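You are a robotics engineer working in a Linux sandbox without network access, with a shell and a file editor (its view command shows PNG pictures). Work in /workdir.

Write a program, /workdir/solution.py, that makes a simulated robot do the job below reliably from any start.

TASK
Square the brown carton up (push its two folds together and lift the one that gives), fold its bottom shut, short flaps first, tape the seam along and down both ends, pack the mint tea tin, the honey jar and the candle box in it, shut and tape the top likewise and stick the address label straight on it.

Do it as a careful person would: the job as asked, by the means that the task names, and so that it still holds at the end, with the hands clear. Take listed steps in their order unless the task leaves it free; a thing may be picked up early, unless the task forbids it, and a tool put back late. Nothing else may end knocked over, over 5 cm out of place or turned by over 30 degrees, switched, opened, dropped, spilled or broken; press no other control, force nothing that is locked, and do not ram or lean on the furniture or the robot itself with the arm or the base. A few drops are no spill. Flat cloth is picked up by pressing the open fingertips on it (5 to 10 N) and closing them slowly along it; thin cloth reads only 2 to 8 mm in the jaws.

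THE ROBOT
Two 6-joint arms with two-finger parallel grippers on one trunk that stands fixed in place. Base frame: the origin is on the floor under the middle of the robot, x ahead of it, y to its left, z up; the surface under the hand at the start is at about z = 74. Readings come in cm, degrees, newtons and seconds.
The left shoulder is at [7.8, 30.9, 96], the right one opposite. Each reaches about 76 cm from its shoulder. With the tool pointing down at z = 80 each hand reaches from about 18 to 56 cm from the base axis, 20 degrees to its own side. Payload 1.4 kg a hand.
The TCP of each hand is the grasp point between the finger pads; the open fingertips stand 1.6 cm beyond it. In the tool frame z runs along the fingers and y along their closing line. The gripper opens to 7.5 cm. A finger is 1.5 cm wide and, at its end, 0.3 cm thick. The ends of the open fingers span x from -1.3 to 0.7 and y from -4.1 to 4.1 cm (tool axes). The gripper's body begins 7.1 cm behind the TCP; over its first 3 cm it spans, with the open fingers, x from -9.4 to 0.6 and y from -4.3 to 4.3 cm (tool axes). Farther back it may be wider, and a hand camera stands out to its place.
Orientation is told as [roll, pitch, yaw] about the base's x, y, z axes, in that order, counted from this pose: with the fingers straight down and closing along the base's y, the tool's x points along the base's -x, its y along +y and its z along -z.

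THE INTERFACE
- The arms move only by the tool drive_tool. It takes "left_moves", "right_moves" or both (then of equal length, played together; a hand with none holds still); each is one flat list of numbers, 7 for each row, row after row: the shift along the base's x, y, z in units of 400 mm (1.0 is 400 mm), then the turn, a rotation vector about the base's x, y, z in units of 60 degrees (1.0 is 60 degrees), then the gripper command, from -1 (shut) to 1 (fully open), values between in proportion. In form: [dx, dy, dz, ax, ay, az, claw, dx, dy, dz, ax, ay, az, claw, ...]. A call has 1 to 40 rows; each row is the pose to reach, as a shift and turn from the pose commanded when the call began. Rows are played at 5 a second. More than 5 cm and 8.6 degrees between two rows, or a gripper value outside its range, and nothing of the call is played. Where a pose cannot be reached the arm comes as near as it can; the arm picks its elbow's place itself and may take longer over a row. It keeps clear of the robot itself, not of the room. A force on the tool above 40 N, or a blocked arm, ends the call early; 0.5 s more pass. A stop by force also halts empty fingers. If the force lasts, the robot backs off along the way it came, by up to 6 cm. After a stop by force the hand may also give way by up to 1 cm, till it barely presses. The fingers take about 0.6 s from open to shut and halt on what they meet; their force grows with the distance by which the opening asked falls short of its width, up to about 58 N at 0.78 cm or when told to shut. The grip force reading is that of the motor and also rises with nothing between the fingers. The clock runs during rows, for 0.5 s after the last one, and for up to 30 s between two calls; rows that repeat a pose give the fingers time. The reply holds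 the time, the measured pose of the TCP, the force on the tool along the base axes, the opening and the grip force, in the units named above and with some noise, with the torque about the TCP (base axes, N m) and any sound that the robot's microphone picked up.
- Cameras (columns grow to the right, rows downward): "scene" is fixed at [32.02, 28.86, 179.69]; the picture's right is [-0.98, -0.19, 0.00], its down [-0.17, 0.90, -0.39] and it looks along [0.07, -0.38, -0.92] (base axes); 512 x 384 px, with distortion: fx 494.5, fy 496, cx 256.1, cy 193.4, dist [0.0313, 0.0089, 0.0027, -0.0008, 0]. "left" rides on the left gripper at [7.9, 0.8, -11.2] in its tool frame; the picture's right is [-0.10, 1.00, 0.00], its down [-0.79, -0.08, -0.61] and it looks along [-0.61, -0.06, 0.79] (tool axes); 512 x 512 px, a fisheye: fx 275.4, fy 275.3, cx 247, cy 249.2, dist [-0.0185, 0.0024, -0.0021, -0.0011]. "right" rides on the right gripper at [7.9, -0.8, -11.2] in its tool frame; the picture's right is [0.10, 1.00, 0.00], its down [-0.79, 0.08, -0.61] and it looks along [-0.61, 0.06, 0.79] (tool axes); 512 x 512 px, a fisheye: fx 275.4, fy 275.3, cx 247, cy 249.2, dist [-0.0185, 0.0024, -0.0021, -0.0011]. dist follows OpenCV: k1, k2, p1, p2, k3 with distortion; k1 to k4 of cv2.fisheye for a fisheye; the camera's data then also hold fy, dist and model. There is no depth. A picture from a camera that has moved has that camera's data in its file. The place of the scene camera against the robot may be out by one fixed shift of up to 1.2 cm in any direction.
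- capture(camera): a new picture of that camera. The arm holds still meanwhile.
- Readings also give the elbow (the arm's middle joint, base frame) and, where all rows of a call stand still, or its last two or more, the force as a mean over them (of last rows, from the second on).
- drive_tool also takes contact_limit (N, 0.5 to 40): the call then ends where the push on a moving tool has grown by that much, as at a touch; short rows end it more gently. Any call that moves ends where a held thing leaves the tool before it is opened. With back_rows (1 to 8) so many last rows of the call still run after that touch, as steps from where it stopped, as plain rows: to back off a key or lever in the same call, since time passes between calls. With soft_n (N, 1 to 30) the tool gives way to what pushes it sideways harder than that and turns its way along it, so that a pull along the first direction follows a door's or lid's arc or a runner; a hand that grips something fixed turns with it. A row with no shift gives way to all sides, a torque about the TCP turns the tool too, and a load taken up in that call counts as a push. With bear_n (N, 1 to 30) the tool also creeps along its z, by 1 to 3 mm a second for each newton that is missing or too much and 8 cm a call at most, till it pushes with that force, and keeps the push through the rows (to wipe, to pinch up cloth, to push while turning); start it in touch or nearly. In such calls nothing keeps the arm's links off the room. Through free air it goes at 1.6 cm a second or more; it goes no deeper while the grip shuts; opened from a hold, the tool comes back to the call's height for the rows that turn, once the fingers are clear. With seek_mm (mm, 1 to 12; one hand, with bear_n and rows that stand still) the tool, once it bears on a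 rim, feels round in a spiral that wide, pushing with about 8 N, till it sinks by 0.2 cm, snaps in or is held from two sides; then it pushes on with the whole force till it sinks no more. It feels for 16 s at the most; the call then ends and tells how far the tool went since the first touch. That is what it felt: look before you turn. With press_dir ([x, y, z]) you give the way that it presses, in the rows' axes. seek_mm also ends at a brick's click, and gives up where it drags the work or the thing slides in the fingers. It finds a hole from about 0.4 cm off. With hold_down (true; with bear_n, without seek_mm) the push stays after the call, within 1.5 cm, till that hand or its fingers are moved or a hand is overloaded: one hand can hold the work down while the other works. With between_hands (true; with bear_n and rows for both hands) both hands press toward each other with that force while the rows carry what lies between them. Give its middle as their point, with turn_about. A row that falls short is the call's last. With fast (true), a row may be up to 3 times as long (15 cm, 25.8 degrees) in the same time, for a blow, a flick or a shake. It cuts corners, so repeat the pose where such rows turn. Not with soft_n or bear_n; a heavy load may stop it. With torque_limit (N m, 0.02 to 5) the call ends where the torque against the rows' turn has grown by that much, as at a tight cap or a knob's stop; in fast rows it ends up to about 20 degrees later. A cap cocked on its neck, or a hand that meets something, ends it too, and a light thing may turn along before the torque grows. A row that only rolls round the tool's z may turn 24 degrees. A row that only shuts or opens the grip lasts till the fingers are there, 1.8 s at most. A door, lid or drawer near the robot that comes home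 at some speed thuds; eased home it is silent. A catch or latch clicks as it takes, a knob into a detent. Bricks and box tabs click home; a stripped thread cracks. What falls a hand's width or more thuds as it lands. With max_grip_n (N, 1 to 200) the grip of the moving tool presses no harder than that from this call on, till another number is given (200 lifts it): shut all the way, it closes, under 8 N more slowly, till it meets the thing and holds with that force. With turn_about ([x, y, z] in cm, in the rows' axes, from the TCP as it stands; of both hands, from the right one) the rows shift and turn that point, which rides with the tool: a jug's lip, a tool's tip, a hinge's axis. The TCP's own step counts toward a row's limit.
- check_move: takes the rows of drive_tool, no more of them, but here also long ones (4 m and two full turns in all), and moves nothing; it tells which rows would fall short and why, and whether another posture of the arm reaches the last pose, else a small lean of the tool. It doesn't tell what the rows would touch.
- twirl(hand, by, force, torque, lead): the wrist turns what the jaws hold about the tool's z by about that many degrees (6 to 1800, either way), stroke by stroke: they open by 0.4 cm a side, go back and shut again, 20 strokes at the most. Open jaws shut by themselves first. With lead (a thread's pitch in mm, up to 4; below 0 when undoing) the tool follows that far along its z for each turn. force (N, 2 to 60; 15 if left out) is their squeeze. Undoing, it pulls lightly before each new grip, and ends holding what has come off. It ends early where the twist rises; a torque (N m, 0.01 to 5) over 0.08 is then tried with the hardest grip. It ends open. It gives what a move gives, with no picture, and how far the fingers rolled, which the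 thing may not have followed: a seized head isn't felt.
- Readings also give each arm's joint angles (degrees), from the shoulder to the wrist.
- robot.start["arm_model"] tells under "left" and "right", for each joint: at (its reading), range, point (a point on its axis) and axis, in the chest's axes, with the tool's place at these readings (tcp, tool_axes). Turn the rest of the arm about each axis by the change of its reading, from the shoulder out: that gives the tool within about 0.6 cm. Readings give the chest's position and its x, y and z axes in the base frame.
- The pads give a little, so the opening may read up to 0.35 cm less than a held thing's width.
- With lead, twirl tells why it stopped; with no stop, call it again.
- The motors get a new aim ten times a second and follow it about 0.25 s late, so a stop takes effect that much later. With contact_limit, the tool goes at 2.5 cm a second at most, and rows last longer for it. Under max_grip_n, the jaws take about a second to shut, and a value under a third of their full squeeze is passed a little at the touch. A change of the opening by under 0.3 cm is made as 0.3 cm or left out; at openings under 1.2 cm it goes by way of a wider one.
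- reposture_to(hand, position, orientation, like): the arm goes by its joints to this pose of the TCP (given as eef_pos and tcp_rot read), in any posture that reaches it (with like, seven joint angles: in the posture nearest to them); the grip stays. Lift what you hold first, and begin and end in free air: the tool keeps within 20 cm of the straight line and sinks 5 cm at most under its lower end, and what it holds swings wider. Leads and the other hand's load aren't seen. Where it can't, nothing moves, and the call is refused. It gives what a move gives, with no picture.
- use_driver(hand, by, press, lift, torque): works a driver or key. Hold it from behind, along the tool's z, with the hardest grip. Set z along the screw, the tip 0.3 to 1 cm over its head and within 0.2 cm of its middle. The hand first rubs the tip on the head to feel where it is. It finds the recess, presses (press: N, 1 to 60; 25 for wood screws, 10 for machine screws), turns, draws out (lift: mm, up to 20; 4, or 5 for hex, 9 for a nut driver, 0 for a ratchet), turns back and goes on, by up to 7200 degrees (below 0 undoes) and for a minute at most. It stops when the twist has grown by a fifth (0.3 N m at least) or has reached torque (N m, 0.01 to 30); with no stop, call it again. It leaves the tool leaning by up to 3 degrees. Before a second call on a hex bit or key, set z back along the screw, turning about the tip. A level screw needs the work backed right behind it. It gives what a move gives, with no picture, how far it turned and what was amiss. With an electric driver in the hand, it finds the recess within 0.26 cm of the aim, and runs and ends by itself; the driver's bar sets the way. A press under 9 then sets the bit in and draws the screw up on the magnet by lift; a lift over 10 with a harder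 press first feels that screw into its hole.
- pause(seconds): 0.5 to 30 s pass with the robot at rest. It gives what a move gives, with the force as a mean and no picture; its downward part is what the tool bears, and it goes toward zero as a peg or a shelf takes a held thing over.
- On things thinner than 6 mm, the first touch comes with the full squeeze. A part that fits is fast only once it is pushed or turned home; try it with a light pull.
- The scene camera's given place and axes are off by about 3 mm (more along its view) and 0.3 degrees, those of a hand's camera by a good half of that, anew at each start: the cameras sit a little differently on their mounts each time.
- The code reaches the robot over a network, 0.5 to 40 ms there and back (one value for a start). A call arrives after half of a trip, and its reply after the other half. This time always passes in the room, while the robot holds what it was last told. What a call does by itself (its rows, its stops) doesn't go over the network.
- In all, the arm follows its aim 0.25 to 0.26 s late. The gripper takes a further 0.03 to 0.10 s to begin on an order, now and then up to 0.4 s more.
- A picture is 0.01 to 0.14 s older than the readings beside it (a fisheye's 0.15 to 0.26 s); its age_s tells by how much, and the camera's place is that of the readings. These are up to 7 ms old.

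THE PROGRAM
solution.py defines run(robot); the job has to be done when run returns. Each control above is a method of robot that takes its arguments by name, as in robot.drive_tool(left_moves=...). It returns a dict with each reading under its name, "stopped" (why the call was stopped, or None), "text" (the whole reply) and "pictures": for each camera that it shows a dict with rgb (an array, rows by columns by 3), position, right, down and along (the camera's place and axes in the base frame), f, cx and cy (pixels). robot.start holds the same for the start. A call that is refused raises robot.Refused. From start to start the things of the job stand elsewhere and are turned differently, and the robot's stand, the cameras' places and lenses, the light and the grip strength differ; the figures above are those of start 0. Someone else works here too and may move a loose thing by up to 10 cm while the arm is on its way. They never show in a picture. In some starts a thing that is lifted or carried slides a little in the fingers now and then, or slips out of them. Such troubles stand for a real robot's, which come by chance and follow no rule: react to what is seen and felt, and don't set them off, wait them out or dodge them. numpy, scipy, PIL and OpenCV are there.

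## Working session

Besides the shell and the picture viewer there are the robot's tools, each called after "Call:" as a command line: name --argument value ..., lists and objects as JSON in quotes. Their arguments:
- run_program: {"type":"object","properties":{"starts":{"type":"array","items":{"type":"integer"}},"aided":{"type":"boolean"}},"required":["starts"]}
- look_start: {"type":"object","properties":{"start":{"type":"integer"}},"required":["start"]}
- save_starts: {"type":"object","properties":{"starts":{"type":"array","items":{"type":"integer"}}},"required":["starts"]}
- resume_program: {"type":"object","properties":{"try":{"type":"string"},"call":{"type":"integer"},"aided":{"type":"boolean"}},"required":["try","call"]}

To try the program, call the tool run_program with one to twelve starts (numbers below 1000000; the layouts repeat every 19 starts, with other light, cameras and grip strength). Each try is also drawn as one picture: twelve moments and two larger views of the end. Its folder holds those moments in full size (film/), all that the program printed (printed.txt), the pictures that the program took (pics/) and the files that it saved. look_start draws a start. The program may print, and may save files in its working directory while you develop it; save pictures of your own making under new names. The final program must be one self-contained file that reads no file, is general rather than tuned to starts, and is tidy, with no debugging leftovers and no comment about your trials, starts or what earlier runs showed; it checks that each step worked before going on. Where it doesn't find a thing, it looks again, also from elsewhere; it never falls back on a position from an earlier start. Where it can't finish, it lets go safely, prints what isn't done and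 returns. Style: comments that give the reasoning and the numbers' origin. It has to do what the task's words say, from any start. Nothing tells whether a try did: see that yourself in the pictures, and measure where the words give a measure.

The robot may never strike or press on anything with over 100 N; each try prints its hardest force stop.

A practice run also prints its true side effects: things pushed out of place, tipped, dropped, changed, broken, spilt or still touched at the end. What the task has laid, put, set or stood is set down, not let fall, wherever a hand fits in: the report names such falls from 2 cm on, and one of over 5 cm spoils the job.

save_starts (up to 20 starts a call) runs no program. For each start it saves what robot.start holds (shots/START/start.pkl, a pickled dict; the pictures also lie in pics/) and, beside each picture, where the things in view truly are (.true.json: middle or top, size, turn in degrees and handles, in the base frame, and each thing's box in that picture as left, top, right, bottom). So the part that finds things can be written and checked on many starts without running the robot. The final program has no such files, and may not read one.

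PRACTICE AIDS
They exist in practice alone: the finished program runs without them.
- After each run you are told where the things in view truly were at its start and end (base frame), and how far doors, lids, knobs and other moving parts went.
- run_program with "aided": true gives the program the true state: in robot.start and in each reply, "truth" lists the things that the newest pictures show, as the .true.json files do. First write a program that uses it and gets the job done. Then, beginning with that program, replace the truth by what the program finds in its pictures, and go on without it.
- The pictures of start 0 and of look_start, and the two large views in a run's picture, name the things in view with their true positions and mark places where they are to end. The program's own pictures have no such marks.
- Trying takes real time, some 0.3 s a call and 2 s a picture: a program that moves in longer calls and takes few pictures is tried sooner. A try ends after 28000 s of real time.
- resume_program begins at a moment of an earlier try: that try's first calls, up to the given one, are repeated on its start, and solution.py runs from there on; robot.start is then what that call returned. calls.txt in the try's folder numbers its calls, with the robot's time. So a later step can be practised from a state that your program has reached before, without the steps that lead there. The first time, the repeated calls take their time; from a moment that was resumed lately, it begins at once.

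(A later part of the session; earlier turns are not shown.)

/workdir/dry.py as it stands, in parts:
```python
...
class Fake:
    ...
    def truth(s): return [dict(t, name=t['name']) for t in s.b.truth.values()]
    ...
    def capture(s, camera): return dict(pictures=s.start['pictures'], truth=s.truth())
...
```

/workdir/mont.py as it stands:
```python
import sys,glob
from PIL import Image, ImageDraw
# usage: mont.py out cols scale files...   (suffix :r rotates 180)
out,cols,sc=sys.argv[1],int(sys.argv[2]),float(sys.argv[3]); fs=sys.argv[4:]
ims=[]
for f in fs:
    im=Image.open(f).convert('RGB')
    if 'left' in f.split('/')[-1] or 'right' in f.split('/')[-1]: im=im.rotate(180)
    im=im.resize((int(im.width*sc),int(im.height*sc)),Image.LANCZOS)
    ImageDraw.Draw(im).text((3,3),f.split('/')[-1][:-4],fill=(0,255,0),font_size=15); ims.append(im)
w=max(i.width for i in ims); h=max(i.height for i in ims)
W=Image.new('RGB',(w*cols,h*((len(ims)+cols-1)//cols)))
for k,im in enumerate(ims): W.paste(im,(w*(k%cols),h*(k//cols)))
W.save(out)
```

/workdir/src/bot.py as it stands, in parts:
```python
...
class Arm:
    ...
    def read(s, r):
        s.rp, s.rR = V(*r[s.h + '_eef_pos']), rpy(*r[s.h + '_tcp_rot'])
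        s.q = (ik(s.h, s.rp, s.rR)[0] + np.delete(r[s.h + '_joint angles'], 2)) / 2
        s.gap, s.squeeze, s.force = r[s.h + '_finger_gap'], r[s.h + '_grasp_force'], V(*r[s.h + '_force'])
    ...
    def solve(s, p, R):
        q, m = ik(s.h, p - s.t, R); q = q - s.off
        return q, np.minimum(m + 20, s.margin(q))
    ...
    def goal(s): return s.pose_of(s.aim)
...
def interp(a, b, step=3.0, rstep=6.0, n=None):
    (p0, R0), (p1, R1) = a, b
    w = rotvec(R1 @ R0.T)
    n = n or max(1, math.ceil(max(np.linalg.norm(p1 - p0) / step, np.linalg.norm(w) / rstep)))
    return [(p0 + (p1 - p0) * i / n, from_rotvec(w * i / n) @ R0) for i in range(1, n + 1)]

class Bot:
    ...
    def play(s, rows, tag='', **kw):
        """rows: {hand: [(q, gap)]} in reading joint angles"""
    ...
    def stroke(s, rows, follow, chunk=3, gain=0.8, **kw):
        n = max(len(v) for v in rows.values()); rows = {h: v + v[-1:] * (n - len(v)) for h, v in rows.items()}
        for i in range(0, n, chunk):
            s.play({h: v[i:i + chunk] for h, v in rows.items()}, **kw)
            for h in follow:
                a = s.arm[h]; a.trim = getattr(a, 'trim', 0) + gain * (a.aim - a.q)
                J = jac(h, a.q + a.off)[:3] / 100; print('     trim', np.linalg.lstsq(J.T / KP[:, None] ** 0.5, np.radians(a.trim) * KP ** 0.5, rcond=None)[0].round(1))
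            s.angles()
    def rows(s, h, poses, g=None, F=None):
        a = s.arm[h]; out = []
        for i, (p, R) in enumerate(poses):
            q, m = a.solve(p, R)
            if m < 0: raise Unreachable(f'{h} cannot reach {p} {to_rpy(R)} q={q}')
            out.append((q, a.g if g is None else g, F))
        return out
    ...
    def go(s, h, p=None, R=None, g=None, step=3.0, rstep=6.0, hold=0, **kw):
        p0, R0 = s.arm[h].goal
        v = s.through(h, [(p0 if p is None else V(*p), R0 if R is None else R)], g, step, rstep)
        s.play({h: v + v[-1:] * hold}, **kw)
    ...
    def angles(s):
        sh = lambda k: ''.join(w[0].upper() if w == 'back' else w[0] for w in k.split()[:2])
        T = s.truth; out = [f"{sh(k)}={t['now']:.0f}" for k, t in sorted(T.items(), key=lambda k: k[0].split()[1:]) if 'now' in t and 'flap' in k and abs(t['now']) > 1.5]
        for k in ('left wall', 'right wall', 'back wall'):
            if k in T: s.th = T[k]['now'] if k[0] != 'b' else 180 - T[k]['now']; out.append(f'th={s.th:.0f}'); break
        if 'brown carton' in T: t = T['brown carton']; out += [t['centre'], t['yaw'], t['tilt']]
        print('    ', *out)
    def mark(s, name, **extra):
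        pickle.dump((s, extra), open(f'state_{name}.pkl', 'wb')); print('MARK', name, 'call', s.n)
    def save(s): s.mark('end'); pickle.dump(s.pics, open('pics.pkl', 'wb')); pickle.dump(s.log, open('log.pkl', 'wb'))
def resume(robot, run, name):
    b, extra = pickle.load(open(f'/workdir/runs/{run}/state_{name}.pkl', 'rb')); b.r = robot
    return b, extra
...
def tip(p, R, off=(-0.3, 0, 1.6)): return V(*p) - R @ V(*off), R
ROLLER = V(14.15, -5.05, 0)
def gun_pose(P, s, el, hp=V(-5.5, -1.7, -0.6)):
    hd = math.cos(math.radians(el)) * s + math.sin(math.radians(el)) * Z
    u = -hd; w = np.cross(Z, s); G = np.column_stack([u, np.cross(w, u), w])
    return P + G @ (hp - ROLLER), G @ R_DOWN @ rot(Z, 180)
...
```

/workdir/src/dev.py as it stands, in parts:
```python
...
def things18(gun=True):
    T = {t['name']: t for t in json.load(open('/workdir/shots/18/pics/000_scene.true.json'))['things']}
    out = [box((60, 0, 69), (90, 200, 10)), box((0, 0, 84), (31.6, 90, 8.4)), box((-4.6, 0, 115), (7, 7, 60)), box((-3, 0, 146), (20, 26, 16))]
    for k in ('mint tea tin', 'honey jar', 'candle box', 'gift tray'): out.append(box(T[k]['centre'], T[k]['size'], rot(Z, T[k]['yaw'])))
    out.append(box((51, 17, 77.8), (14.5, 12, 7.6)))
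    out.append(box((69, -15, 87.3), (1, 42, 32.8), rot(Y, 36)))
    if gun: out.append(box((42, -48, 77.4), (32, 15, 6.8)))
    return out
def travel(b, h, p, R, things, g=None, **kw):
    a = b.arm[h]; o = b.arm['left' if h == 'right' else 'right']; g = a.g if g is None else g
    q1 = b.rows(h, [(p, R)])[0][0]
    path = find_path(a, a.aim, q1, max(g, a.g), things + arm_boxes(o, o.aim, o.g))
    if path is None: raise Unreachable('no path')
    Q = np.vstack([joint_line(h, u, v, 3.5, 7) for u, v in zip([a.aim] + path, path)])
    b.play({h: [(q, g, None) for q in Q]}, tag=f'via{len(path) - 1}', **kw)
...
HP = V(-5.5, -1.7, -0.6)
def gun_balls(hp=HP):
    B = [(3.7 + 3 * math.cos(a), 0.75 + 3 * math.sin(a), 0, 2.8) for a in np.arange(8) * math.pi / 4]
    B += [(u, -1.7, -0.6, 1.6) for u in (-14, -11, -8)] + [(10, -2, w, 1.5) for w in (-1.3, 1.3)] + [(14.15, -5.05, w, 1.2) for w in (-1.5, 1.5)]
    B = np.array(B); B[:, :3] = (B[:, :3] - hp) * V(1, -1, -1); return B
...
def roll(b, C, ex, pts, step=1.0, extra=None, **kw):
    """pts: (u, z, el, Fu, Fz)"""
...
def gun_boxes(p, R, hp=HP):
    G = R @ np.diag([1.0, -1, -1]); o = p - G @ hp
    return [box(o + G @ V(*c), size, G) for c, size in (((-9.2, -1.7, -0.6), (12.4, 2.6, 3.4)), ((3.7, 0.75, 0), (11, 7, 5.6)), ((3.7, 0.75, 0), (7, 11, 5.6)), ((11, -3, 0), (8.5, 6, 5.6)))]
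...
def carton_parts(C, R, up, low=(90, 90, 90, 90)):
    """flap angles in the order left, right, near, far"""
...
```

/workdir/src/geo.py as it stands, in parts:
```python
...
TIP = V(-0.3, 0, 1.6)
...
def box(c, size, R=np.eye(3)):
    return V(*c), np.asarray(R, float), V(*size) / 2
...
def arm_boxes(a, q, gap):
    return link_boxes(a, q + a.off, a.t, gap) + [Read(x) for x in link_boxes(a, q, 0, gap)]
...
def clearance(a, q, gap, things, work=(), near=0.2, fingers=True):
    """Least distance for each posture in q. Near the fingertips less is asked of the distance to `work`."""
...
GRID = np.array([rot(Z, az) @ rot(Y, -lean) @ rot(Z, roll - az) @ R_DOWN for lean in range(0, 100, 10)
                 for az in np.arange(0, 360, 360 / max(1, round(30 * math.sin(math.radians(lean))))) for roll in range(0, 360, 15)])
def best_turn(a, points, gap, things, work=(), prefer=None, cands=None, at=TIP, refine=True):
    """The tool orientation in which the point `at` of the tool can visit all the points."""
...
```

```bash
cd /workdir && cat > t.py <<'EOF'
import sys; sys.path.insert(0,'src')
from dev import *
b,e=resume(None,'074_start18','end')
for a in b.arm.values(): a.off=np.zeros(6); a.t=np.zeros(3)
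Rr,Ll=b.arm['right'],b.arm['left']; Rr.held=gun_balls()
T=things18(False)[:4]
def gp(C,ex,u,z,el,lean):
    p,R=gun_pose(C+ex*u+Z*z,-ex,el); return p,R@rot(Y,lean),R
def test(C,yaw,lean):
    Rc=rot(Z,yaw); ex=Rc[:,0]; W=[box(C,(22.8,15.8,10.3),Rc)]; out=[]
    Rr.held=None
    def right(pts):
        P=[gp(C,ex,*p,lean) for p in pts]; q,m=Rr.solve(np.array([p[0] for p in P]),np.array([p[1] for p in P]))
        return P,q,m,clearance(Rr,q,2.2,T+W)
    P,q,m,c=right([(14,0,125),(12.5,5,120),(9,6.3,100),(0,6.3,75),(-11,6.3,55)])
    out.append('top m%3.0f c%4.1f'%(m.min(),c.min()))
    for el in (20,30,38):
        P,q,m,c=right([(-14.5,7,el),(-12.5,0,el),(-12.5,0,54)]); s='el%d m%3.0f c%4.1f'%(el,m.min(),c.min())
        for n in (2,3):
            O=sum([arm_boxes(Rr,x,2.2)+gun_boxes(p[0],p[2]) for x,p in zip(q[:n],P[:n])],[])
            O=[o for o in O if not isinstance(o,Read)]
            r=max([best_turn(Ll,[C+ex*u+Z*5.2],0,T+O,W,cands=GRID[GRID[:,2,2]<-0.6][::2])[2:][::-1]+(u,) for u in (-4,1,6)])
            s+=' L%4.1f u%2d'%(r[0],r[2])
        out.append(s)
    print(C,yaw,lean,' | '.join(out))
for z in (79,86.2):
  for c in ((38,-14),(38,-20),(42,-17),(34,-17)):
    for yaw in (-50,-70,-90): test(V(*c,z),yaw,0)
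EOF
time python3 t.py
```

```text
[ 38. -14.  79.] -50 0 top m 18 c 7.2 | el20 m -7 c-3.8 L 2.4 u-4 L 1.4 u 1 | el30 m -2 c-1.9 L 2.0 u-4 L 0.7 u 1 | el38 m  2 c-0.7 L 1.5 u-4 L 1.1 u 1
[ 38. -14.  79.] -70 0 top m  9 c 8.3 | el20 m 13 c-2.5 L 2.2 u-4 L 1.4 u 6 | el30 m 15 c 1.0 L 2.1 u 1 L 1.1 u 1 | el38 m 16 c 2.7 L 1.6 u 1 L 1.0 u 1
[ 38. -14.  79.] -90 0 top m -5 c 3.9 | el20 m 14 c-0.2 L 2.6 u 1 L 0.9 u 1 | el30 m 14 c 2.2 L 1.3 u 1 L 0.9 u 1 | el38 m 15 c 4.4 L 0.8 u 1 L 0.4 u 1
[ 38. -20.  79.] -50 0 top m 10 c 7.2 | el20 m-20 c-3.8 L 3.2 u 1 L 2.3 u 6 | el30 m-13 c-1.9 L 2.1 u 1 L 1.5 u 1 | el38 m -6 c-0.7 L 1.7 u-4 L 0.9 u 1
[ 38. -20.  79.] -70 0 top m 14 c 8.4 | el20 m  2 c-2.5 L 2.1 u 1 L 0.5 u 1 | el30 m  5 c 1.0 L 1.1 u 1 L-0.1 u 1 | el38 m  8 c 2.7 L 0.3 u 1 L-0.5 u 1
[ 38. -20.  79.] -90 0 top m  0 c 4.0 | el20 m 16 c-0.4 L 1.4 u 1 L-0.2 u 1 | el30 m 17 c 2.0 L 0.7 u 1 L-0.2 u 1 | el38 m 18 c 4.2 L-0.2 u-4 L-0.6 u 1
[ 42. -17.  79.] -50 0 top m 17 c 9.6 | el20 m-14 c-2.5 L 3.1 u 1 L 1.1 u 1 | el30 m -7 c 0.5 L 1.7 u 1 L 0.6 u 1 | el38 m -1 c 2.7 L 0.3 u-4 L 0.1 u 1
[ 42. -17.  79.] -70 0 top m 16 c 9.3 | el20 m  9 c-2.5 L 2.6 u 1 L 1.1 u 1 | el30 m 11 c 1.0 L 1.9 u 1 L 1.0 u 1 | el38 m 14 c 3.5 L 1.5 u 1 L 0.6 u 1
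[ 42. -17.  79.] -90 0 top m  1 c 5.0 | el20 m 19 c 2.9 L 1.3 u 1 L 0.2 u 1 | el30 m 20 c 4.5 L 0.8 u 1 L 0.1 u 1 | el38 m 21 c 6.1 L 0.2 u-4 L-0.3 u 1
[ 34. -17.  79.] -50 0 top m 12 c 6.1 | el20 m-12 c-4.0 L 3.2 u 1 L 3.1 u 6 | el30 m -7 c-2.5 L 2.4 u-4 L 2.3 u 6 | el38 m -2 c-1.5 L 2.1 u 1 L 2.1 u 6
[ 34. -17.  79.] -70 0 top m  7 c 6.5 | el20 m  7 c-2.5 L 1.7 u 1 L 0.7 u 1 | el30 m  9 c-1.8 L 1.3 u 1 L 0.8 u 1 | el38 m 11 c-1.1 L 0.7 u 1 L 0.3 u 1
[ 34. -17.  79.] -90 0 top m -6 c 3.9 | el20 m 10 c-2.5 L 0.8 u-4 L-0.1 u 1 | el30 m 11 c 1.0 L 0.6 u-4 L-0.2 u 1 | el38 m 12 c 3.5 L 0.3 u-4 L 0.2 u 1
[ 38.  -14.   86.2] -50 0 top m 22 c 9.5 | el20 m 10 c-0.2 L 0.9 u-4 L 0.2 u 1 | el30 m 18 c 1.2 L 1.0 u-4 L 0.6 u-4 | el38 m 23 c 2.5 L 0.3 u-4 L 0.1 u 1
[ 38.  -14.   86.2] -70 0 top m 28 c10.3 | el20 m 23 c 4.5 L 1.2 u 1 L-0.1 u 1 | el30 m 24 c 6.0 L 0.6 u-4 L 0.1 u 1 | el38 m 25 c 6.4 L 0.4 u 1 L-0.6 u 1
[ 38.  -14.   86.2] -90 0 top m 12 c 7.3 | el20 m 14 c 5.5 L 1.5 u 1 L 0.7 u 6 | el30 m 14 c 6.4 L 0.2 u-4 L-0.0 u 1 | el38 m 15 c 6.4 L-0.5 u-4 L-1.5 u-4
[ 38.  -20.   86.2] -50 0 top m 15 c10.5 | el20 m  3 c 0.0 L 2.1 u 1 L 1.5 u 1 | el30 m 13 c 1.8 L 1.4 u-4 L 0.6 u-4 | el38 m 13 c 3.8 L 1.3 u-4 L 0.6 u-4
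[ 38.  -20.   86.2] -70 0 top m 25 c10.5 | el20 m 16 c 4.6 L 0.8 u-4 L-0.7 u-4 | el30 m 22 c 6.1 L 0.6 u-4 L-1.3 u-4 | el38 m 27 c 6.4 L-0.1 u-4 L-1.0 u-4
[ 38.  -20.   86.2] -90 0 top m 22 c 8.9 | el20 m 16 c 5.4 L 0.6 u 1 L-0.5 u 1 | el30 m 17 c 6.4 L-0.1 u-4 L-1.4 u 1 | el38 m 18 c 6.4 L-0.9 u-4 L-1.7 u-4
[ 42.  -17.   86.2] -50 0 top m 21 c10.5 | el20 m  6 c 3.4 L 1.2 u-4 L 0.1 u-4 | el30 m 16 c 4.8 L-0.1 u-4 L-0.4 u-4 | el38 m 20 c 6.4 L-0.6 u-4 L-0.2 u-4
[ 42.  -17.   86.2] -70 0 top m 31 c10.5 | el20 m 21 c 4.7 L 1.5 u 1 L-0.4 u 1 | el30 m 26 c 6.4 L 0.6 u-4 L-0.9 u-4 | el38 m 30 c 6.4 L 0.1 u-4 L-1.1 u 1
[ 42.  -17.   86.2] -90 0 top m 23 c 8.0 | el20 m 19 c 6.4 L 0.7 u 1 L-0.2 u 1 | el30 m 20 c 6.4 L-0.1 u-4 L-1.0 u 1 | el38 m 21 c 6.4 L-1.0 u-4 L-1.6 u-4
[ 34.  -17.   86.2] -50 0 top m 16 c 7.9 | el20 m  7 c-4.0 L 2.7 u-4 L 2.0 u 1 | el30 m 16 c-2.5 L 2.4 u-4 L 2.0 u 1 | el38 m 17 c-1.0 L 2.0 u 1 L 2.0 u 1
[ 34.  -17.   86.2] -70 0 top m 24 c 7.8 | el20 m 17 c 2.9 L 0.8 u-4 L-0.7 u-4 | el30 m 19 c 3.9 L 0.6 u-4 L-1.0 u-4 | el38 m 20 c 4.5 L-0.0 u-4 L-0.9 u-4
[ 34.  -17.   86.2] -90 0 top m 12 c 5.8 | el20 m 10 c 4.7 L 0.1 u-4 L-0.2 u 1 | el30 m 11 c 6.4 L-0.2 u-4 L-0.9 u 1 | el38 m 12 c 6.4 L-0.5 u-4 L-1.6 u-4
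real	0m6.270s
user	0m6.270s
sys	0m0.132s
```

```bash
cd /workdir && cat > t.py <<'EOF'
import sys; sys.path.insert(0,'src')
from dev import *
b,e=resume(None,'074_start18','end')
for a in b.arm.values(): a.off=np.zeros(6); a.t=np.zeros(3)
Rr,Ll=b.arm['right'],b.arm['left']; Rr.held=None
T=things18(False)[:4]
CAND=GRID[GRID[:,2,2]<-0.45]
def gun_parts(p,R):
    G = R @ np.diag([1.0, -1, -1]); o = p - G @ HP
    return [box(o + G @ V(-9.2, -1.7, -0.6), (12.4, 2.6, 3.4), G),box(o + G @ V(11,-3,0), (8.5,6,5.6), G)]+[box(o+G@V(3.7,0.75,0),(10.2,4.2,5.4),G@rot(Z,a)) for a in (0,45,90,135)]
def test(C,yaw,lean,el,z0):
    Rc=rot(Z,yaw); ex=Rc[:,0]; W=[box(C,(22.8,15.8,10.3),Rc)]
    def right(pts):
        P=[gun_pose(C+ex*u+Z*z,-ex,e) for u,z,e in pts]; q,m=Rr.solve(np.array([p[0] for p in P]),np.array([p[1]@rot(Y,lean) for p in P]))
        return P,q,m,clearance(Rr,q,2.2,T+W)
    P,q,m,c=right([(-14,6.3,el),(-12.5,z0,el),(14,z0,125),(12.5,5,120),(9,6.3,100),(0,6.3,75),(-11,6.3,60),(-12.5,z0,54)])
    s=min(m.min()/4,c.min())
    if s<1.5: return None
    O=sum([arm_boxes(Rr,x,2.2)+gun_parts(*p) for x,p in zip(q[:2],P[:2])],[]); best=(-9,)
    for u in (-7,-3,1,6):
        ql,ml=Ll.solve(C+ex*u+Z*5.2+Rc[:,1]*1.5-CAND@TIP,CAND); i=np.flatnonzero(ml>5)[::2]
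        if len(i):
            cl=clearance(Ll,ql[i],0,T+O); k=cl.argmax(); best=max(best,(cl[k],u,tuple(CAND[i[k]][:,2].round(1))))
    return round(float(min(s,best[0])),1),C[0],C[1],yaw,'lean',lean,'el',el,'m%.0f c%.1f L%.1f'%(m.min(),c.min(),best[0]),best[1:]
for z in (79,86.2):
  for y in (-14,-20):
    out=[r for x in (34,38,42,46) for yaw in (-30,-40,-50,-60,-70,-80,-90) for lean in (-30,-15,0,15) for el in (0,12,25,38) if (r:=test(V(x,y,z),yaw,lean,el,0.5))]
    print(z,y)
    for r in sorted(out)[::-1][:7]: print('  ',str(r).replace('np.float64',''))
    for r in sorted(r for r in out if r[5]==0)[::-1][:3]: print('  0:',str(r).replace('np.float64',''))
EOF
time python3 t.py
```

```text
79 -14
   (2.2, (46.0), (-14.0), -80, 'lean', 15, 'el', 12, 'm11 c2.4 L2.2', (1, ((0.5), (-0.6), (-0.6))))
   (2.1, (46.0), (-14.0), -80, 'lean', 0, 'el', 25, 'm12 c2.8 L2.1', (1, ((0.5), (-0.6), (-0.6))))
   (1.7, (46.0), (-14.0), -50, 'lean', 15, 'el', 25, 'm21 c2.1 L1.7', (-3, ((-0.1), (-0.8), (-0.6))))
   (1.7, (42.0), (-14.0), -50, 'lean', 15, 'el', 38, 'm19 c1.8 L1.7', (-3, ((-0.1), (-0.8), (-0.6))))
   (1.6, (42.0), (-14.0), -70, 'lean', 0, 'el', 38, 'm15 c4.0 L1.6', (1, ((0.7), (-0.2), (-0.6))))
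   (1.3, (46.0), (-14.0), -60, 'lean', 15, 'el', 25, 'm25 c2.2 L1.3', (1, ((0.7), (-0.2), (-0.6))))
   (1.3, (38.0), (-14.0), -70, 'lean', 0, 'el', 38, 'm10 c2.8 L1.3', (1, ((0.7), (-0.2), (-0.6))))
  0: (2.1, (46.0), (-14.0), -80, 'lean', 0, 'el', 25, 'm12 c2.8 L2.1', (1, ((0.5), (-0.6), (-0.6))))
  0: (1.6, (42.0), (-14.0), -70, 'lean', 0, 'el', 38, 'm15 c4.0 L1.6', (1, ((0.7), (-0.2), (-0.6))))
  0: (1.3, (38.0), (-14.0), -70, 'lean', 0, 'el', 38, 'm10 c2.8 L1.3', (1, ((0.7), (-0.2), (-0.6))))
79 -20
   (1.8, (46.0), (-20.0), -90, 'lean', 15, 'el', 0, 'm8 c3.1 L1.8', (1, ((0.4), (-0.7), (-0.6))))
   (1.8, (42.0), (-20.0), -50, 'lean', 15, 'el', 38, 'm15 c1.8 L2.8', (-3, ((-0.3), (-0.8), (-0.5))))
   (1.7, (46.0), (-20.0), -50, 'lean', 15, 'el', 25, 'm12 c2.1 L1.7', (-3, ((-0.1), (-0.8), (-0.6))))
   (1.6, (46.0), (-20.0), -90, 'lean', 0, 'el', 0, 'm9 c4.5 L1.6', (1, ((-0.1), (-0.9), (-0.5))))
   (1.3, (46.0), (-20.0), -50, 'lean', 15, 'el', 38, 'm16 c4.8 L1.3', (-7, ((-0.3), (-0.8), (-0.5))))
   (0.9, (46.0), (-20.0), -80, 'lean', 0, 'el', 25, 'm16 c2.5 L0.9', (1, ((0.5), (-0.6), (-0.6))))
   (0.8, (42.0), (-20.0), -70, 'lean', 15, 'el', 25, 'm17 c2.4 L0.8', (-3, ((0.5), (-0.4), (-0.8))))
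  0: (1.6, (46.0), (-20.0), -90, 'lean', 0, 'el', 0, 'm9 c4.5 L1.6', (1, ((-0.1), (-0.9), (-0.5))))
  0: (0.9, (46.0), (-20.0), -80, 'lean', 0, 'el', 25, 'm16 c2.5 L0.9', (1, ((0.5), (-0.6), (-0.6))))
  0: (0.5, (38.0), (-20.0), -80, 'lean', 0, 'el', 38, 'm9 c4.0 L0.5', (-3, ((0.6), (-0.2), (-0.8))))
86.2 -14
   (4.0, (46.0), (-14.0), -40, 'lean', 0, 'el', 38, 'm17 c6.8 L4.0', (-3, ((-0.3), (-0.8), (-0.5))))
   (3.8, (42.0), (-14.0), -40, 'lean', 0, 'el', 38, 'm15 c6.3 L5.2', (1, ((-0.3), (-0.8), (-0.5))))
   (3.1, (42.0), (-14.0), -90, 'lean', 0, 'el', 0, 'm17 c3.1 L3.8', (1, ((0.4), (-0.5), (-0.8))))
   (2.8, (46.0), (-14.0), -40, 'lean', 0, 'el', 25, 'm11 c5.9 L4.1', (-3, ((-0.3), (-0.8), (-0.5))))
   (2.8, (38.0), (-14.0), -40, 'lean', 0, 'el', 38, 'm15 c2.8 L6.5', (6, ((-0.3), (-0.8), (-0.5))))
   (2.7, (46.0), (-14.0), -90, 'lean', 0, 'el', 0, 'm11 c5.8 L3.7', (1, ((0.4), (-0.7), (-0.6))))
   (2.7, (42.0), (-14.0), -40, 'lean', 0, 'el', 25, 'm11 c3.1 L5.4', (1, ((-0.3), (-0.8), (-0.5))))
  0: (4.0, (46.0), (-14.0), -40, 'lean', 0, 'el', 38, 'm17 c6.8 L4.0', (-3, ((-0.3), (-0.8), (-0.5))))
  0: (3.8, (42.0), (-14.0), -40, 'lean', 0, 'el', 38, 'm15 c6.3 L5.2', (1, ((-0.3), (-0.8), (-0.5))))
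  0: (3.1, (42.0), (-14.0), -90, 'lean', 0, 'el', 0, 'm17 c3.1 L3.8', (1, ((0.4), (-0.5), (-0.8))))
86.2 -20
   (3.5, (38.0), (-20.0), -50, 'lean', 0, 'el', 38, 'm14 c4.3 L3.6', (-3, ((-0.3), (-0.8), (-0.5))))
   (2.8, (42.0), (-20.0), -50, 'lean', 15, 'el', 38, 'm15 c5.9 L2.8', (-3, ((-0.3), (-0.8), (-0.5))))
   (2.8, (42.0), (-20.0), -50, 'lean', 0, 'el', 38, 'm15 c6.8 L2.8', (-3, ((-0.3), (-0.8), (-0.5))))
   (2.5, (42.0), (-20.0), -50, 'lean', 0, 'el', 25, 'm11 c5.0 L2.5', (-3, ((-0.3), (-0.8), (-0.5))))
   (2.4, (38.0), (-20.0), -50, 'lean', 15, 'el', 38, 'm13 c2.4 L3.3', (-3, ((-0.3), (-0.8), (-0.5))))
   (2.3, (42.0), (-20.0), -50, 'lean', 15, 'el', 25, 'm15 c3.4 L2.3', (-3, ((-0.3), (-0.8), (-0.5))))
   (1.9, (46.0), (-20.0), -70, 'lean', 0, 'el', 12, 'm15 c2.1 L1.9', (1, ((0.8), (-0.4), (-0.5))))
  0: (3.5, (38.0), (-20.0), -50, 'lean', 0, 'el', 38, 'm14 c4.3 L3.6', (-3, ((-0.3), (-0.8), (-0.5))))
  0: (2.8, (42.0), (-20.0), -50, 'lean', 0, 'el', 38, 'm15 c6.8 L2.8', (-3, ((-0.3), (-0.8), (-0.5))))
  0: (2.5, (42.0), (-20.0), -50, 'lean', 0, 'el', 25, 'm11 c5.0 L2.5', (-3, ((-0.3), (-0.8), (-0.5))))
real	0m25.359s
user	0m25.095s
sys	0m0.396s
```

```bash
cd /workdir && cat >> src/dev.py <<'EOF'

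def hold_both(b, C, Rc, T, up, u=-6, gap=4.5, F=10):
    """the open left hand presses both long flaps shut"""
    h = 'left'; a = b.arm[h]; top = C + Rc[:, 0] * u + Z * 5.15
    cands = [Rc @ rot(Y, -l) @ rot(Z, f) @ R_DOWN for l in range(10, 55, 5) for f in (0, 180)]
    s, R, m, c = best_turn(a, [top, top + Z * 6], gap, T, cands=cands, prefer=lambda Rs: -3 * abs(Rs[:, 2, 2] + 0.82)); print('  hold', R[:, 2], m, c)
    travel(b, h, *tip(top + Z * 6.5, R), T + carton_parts(C, Rc, up), g=gap)
    zs = np.linspace(6, 0, 13); b.stroke({h: [b.rows(h, [tip(top + Z * z, R)], F=-Z * min(F, 3 + (6 - z) * 1.3))[0] for z in zs]}, [], chunk=5)
    b.play({h: [(a.aim, gap, -Z * F)] * 3}); b.angles()
EOF
cat > src/exp.py <<'EOF'
from dev import *
def T18():
    T = things18(False)
    return T[:4] + T[7:]
def run(robot):
    b, e = resume(robot, '074_start18', 'end')
    try:
        T = T18(); C, Rc = V(37.6, -12.8, 79), rot(Z, -69); ex = Rc[:, 0]; up = [90, 95, 53, 50]; W = carton_parts(C, Rc, up); h = 'right'; a = b.arm[h]
        travel(b, h, V(39.0, -56.2, 86), rpy(0, 0, 225), T + W + [box((41.9, -50.5, 77), (32, 15, 6), rot(Z, 46))], g=6); b.go(h, (39.0, -56.2, 76.3), step=1.5, hold=2); b.go(h, g=0, hold=4, max_grip_n=200)
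        a.load = (4.2, V(8.5, -2, -0.3)); a.held = gun_balls(); b.go(h, (39.0, -56.2, 92))
        hold_both(b, C, Rc, T, up); W = [box(C, (22.8, 15.8, 10.3), Rc)]
        travel(b, h, *gun_pose(C + ex * 16, -ex, 125), T + W); b.go(h, hold=2); b.mark('ready')
        roll(b, C, ex, [(13.5, 0, 125, 0, 0), (12.5, 0, 125, -6, 0), (12.5, 0, 125, -6, 0)], 0.5); b.angles()
        roll(b, C, ex, [(12.5, 4.5, 120, -6, 0)], 0.5)
        roll(b, C, ex, [(13.3, 5.5, 115, 0, 0), (12.5, 7.4, 110, 0, 0), (9.5, 7.4, 100, 0, 0), (9.5, 6.3, 100, 0, -5), (9.5, 6.3, 100, 0, -5)], 0.7)
        roll(b, C, ex, [(2, 6.3, 100, -0.7, -5)], 0.7); b.angles()
        L = b.arm['left']; b.go('left', L.goal[0] - L.goal[1][:, 2] * 5, step=1); travel(b, 'left', V(22, 36, 98), R_DOWN, T + W); b.angles()
        roll(b, C, ex, [(-10, 6.3, 60, -0.7, -5)], 0.8); b.capture('scene'); b.angles(); b.mark('top')
        roll(b, C, ex, [(-11, 6.5, 50, -0.7, -2), (-14.5, 7, 38, -0.7, 0)], 0.7); b.capture('scene'); b.angles()
        roll(b, C, ex, [(-14.5, 3.8, 38, 0, 0)], 0.7); b.capture('scene'); b.angles()
        for u in (-13, -12.3, -11.6): roll(b, C, ex, [(u, 3.5, 38, 1, 0)], 0.4); b.angles()
        roll(b, C, ex, [(-10.8, 0.5, 38, 2, 0)], 0.4); b.capture('scene'); b.angles(); b.mark('wall')
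        for el in (44, 50, 56): roll(b, C, ex, [(-10.8, 0.5, el, 2, 0)], 0.4); b.angles()
        roll(b, C, ex, [(-16, 2, 50, 0, 0)], 0.7); b.capture('scene'); b.capture('right')
    finally: b.save()
EOF
python3 dry.py
```

```text
  hold [ 0.21 -0.54 -0.82] 60.82873716741805 9.805854797363281
MARK end call 314
Traceback (most recent call last):
  File "/workdir/src/exp.py", line 12, in run
    travel(b, h, *gun_pose(C + ex * 16, -ex, 125), T + W); b.go(h, hold=2); b.mark('ready')
    ~~~~~~^^^^^^^^^^^^^^^^^^^^^^^^^^^^^^^^^^^^^^^^^^^^^^^
  File "/workdir/src/dev.py", line 14, in travel
    q1 = b.rows(h, [(p, R)])[0][0]
  File "/workdir/src/bot.py", line 114, in rows
    if m < 0: raise Unreachable(f'{h} cannot reach {p} {to_rpy(R)} q={q}')
bot.Unreachable: right cannot reach [ 48.92 -40.61  93.17] [ 90. -55. -69.] q=[-36.59  22.84 145.39 -88.24  35.28  36.46]
```

```bash
cd /workdir && cat >> src/dev.py <<'EOF'

GLEAN = 18
GR = R_DOWN @ rot(Z, 180) @ rot(Y, GLEAN)     # tool axes in the gun's frame
def gun_pose(P, s, el):
    hd = math.cos(math.radians(el)) * s + math.sin(math.radians(el)) * Z
    u = -hd; w = np.cross(Z, s); G = np.column_stack([u, np.cross(w, u), w])
    return P + G @ (HP - ROLLER), G @ GR
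def gun_balls():
    B = [(3.7 + 3 * math.cos(a), 0.75 + 3 * math.sin(a), 0, 2.8) for a in np.arange(8) * math.pi / 4]
    B += [(u, -1.7, -0.6, 1.6) for u in (-14, -11, -8)] + [(10, -2, w, 1.5) for w in (-1.3, 1.3)] + [(14.15, -5.05, w, 1.2) for w in (-1.5, 1.5)]
    B = np.array(B); B[:, :3] = (B[:, :3] - HP) @ GR; return B
def roller_of(a): p, R = a.pose; return p + R @ ((ROLLER - HP) @ GR)
def roll(b, C, ex, pts, step=1.0, extra=None, **kw):
    """pts: (u, z, el, Fu, Fz)"""
    rows = []; a = b.arm['right']; prev = a.goal
    for u, z, el, fu, fz in pts:
        pose = gun_pose(C + ex * u + Z * z, -ex, el); F = ex * fu + Z * fz
        arm = pose[1] @ ((ROLLER - HP) @ GR) / 100
        rows += b.rows('right', interp(prev, pose, step, 3), F=np.r_[F, np.cross(arm, F)]); prev = pose
    b.play({'right': rows, **(extra or {})}, **kw); d = roller_of(a) - C
    print('     roller', V(d @ ex, d @ np.cross(Z, ex), d[2]), 'want', pts[-1])
EOF
python3 - <<'EOF'
s=open('/workdir/src/exp.py').read()
i=s.index("        travel(b, h, V(39.0"); j=s.index("        hold_both")
s=s[:i]+'''        Rg = rot(Z, 46) @ GR; P = V(41.9, -50.5, 76.9) + rot(Z, 46) @ (HP + V(0, 0, 0.2))
        travel(b, h, P + Z * 9, Rg, T + W + [box((41.9, -50.5, 77), (32, 15, 6), rot(Z, 46))], g=6); b.go(h, P, step=1.5, hold=2); b.go(h, g=0, hold=4, max_grip_n=200)
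        a.load = (4.2, V(8.5, 2, 0.3) @ GR); a.held = gun_balls(); b.go(h, P + Z * 14); print(b.truth.get('red tape gun'), P)
'''+s[j:]
open('/workdir/src/exp.py','w').write(s)
EOF
python3 dry.py
```

```text
None [ 39.3  -55.64  76.5 ]
  hold [ 0.21 -0.54 -0.82] 60.82873716741805 9.805854797363281
MARK ready call 316
MARK top call 324
MARK wall call 333
MARK end call 339
DRY OK
```

```bash
cd /workdir && ls && ls src && wc -l src/*.py && cat src/exp.py && cat short.sh last.sh
```

```text
cal.py
dry.py
fitf.py
fitm.py
last.sh
lay.py
mont.py
over.py
pics
runs
short.sh
shots
solution.py
src
start0
t.py
v
zoom.py
__pycache__
base0.py
bot.py
cam.py
dev.py
exp.py
geo.py
kin.py
kin_old.py
   29 src/base0.py
  163 src/bot.py
   46 src/cam.py
  399 src/dev.py
   26 src/exp.py
  168 src/geo.py
   75 src/kin.py
   70 src/kin_old.py
  976 total
from dev import *
def T18():
    T = things18(False)
    return T[:4] + T[7:]
def run(robot):
    b, e = resume(robot, '074_start18', 'end')
    try:
        T = T18(); C, Rc = V(37.6, -12.8, 79), rot(Z, -69); ex = Rc[:, 0]; up = [90, 95, 53, 50]; W = carton_parts(C, Rc, up); h = 'right'; a = b.arm[h]
        Rg = rot(Z, 46) @ GR; P = V(41.9, -50.5, 76.9) + rot(Z, 46) @ (HP + V(0, 0, 0.2))
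        travel(b, h, P + Z * 9, Rg, T + W + [box((41.9, -50.5, 77), (32, 15, 6), rot(Z, 46))], g=6); b.go(h, P, step=1.5, hold=2); b.go(h, g=0, hold=4, max_grip_n=200)
        a.load = (4.2, V(8.5, 2, 0.3) @ GR); a.held = gun_balls(); b.go(h, P + Z * 14); print(b.truth.get('red tape gun'), P)
        hold_both(b, C, Rc, T, up); W = [box(C, (22.8, 15.8, 10.3), Rc)]
        travel(b, h, *gun_pose(C + ex * 16, -ex, 125), T + W); b.go(h, hold=2); b.mark('ready')
        roll(b, C, ex, [(13.5, 0, 125, 0, 0), (12.5, 0, 125, -6, 0), (12.5, 0, 125, -6, 0)], 0.5); b.angles()
        roll(b, C, ex, [(12.5, 4.5, 120, -6, 0)], 0.5)
        roll(b, C, ex, [(13.3, 5.5, 115, 0, 0), (12.5, 7.4, 110, 0, 0), (9.5, 7.4, 100, 0, 0), (9.5, 6.3, 100, 0, -5), (9.5, 6.3, 100, 0, -5)], 0.7)
        roll(b, C, ex, [(2, 6.3, 100, -0.7, -5)], 0.7); b.angles()
        L = b.arm['left']; b.go('left', L.goal[0] - L.goal[1][:, 2] * 5, step=1); travel(b, 'left', V(22, 36, 98), R_DOWN, T + W); b.angles()
        roll(b, C, ex, [(-10, 6.3, 60, -0.7, -5)], 0.8); b.capture('scene'); b.angles(); b.mark('top')
        roll(b, C, ex, [(-11, 6.5, 50, -0.7, -2), (-14.5, 7, 38, -0.7, 0)], 0.7); b.capture('scene'); b.angles()
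        roll(b, C, ex, [(-14.5, 3.8, 38, 0, 0)], 0.7); b.capture('scene'); b.angles()
        for u in (-13, -12.3, -11.6): roll(b, C, ex, [(u, 3.5, 38, 1, 0)], 0.4); b.angles()
        roll(b, C, ex, [(-10.8, 0.5, 38, 2, 0)], 0.4); b.capture('scene'); b.angles(); b.mark('wall')
        for el in (44, 50, 56): roll(b, C, ex, [(-10.8, 0.5, el, 2, 0)], 0.4); b.angles()
        roll(b, C, ex, [(-16, 2, 50, 0, 0)], 0.7); b.capture('scene'); b.capture('right')
    finally: b.save()
#!/bin/bash
# one line for each call of the newest run
R=$(ls -d /workdir/runs/* | tail -1); python3 - $R <<'PY'
import sys,re
out=[]
for l in open(sys.argv[1]+'/out.txt'):
    l=l.rstrip(); m=re.match(r'\[(\d+)\]',l)
    l=re.sub(r' r -?\d+ -?\d+ -?\d+ F',' F',l); l=re.sub(r'(lb|rb|fb|Bb)=9\d ','',l)
    if out and (l.startswith('     ') or (m and out[-1].startswith(m.group(0)))): out[-1]+=' | '+l[len(m.group(0)) if m else 0:].strip()
    else: out.append(l)
import os
print('\n'.join(l[:220] for l in out[-int(os.environ.get('N',50)):]))
PY
#!/bin/bash
# last.sh [cols scale]: print the newest run's log and make a montage of its pictures
R=$(ls -d /workdir/runs/* | tail -1); echo $R; cut -c1-${W:-230} $R/out.txt | tail -${N:-60}
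F=$(ls $R/pics/*.png | grep -v /000_); [ -n "$F" ] && python3 /workdir/mont.py /workdir/v/a.png ${1:-4} ${2:-0.75} $(echo "$F" | tail -${K:-12})
```

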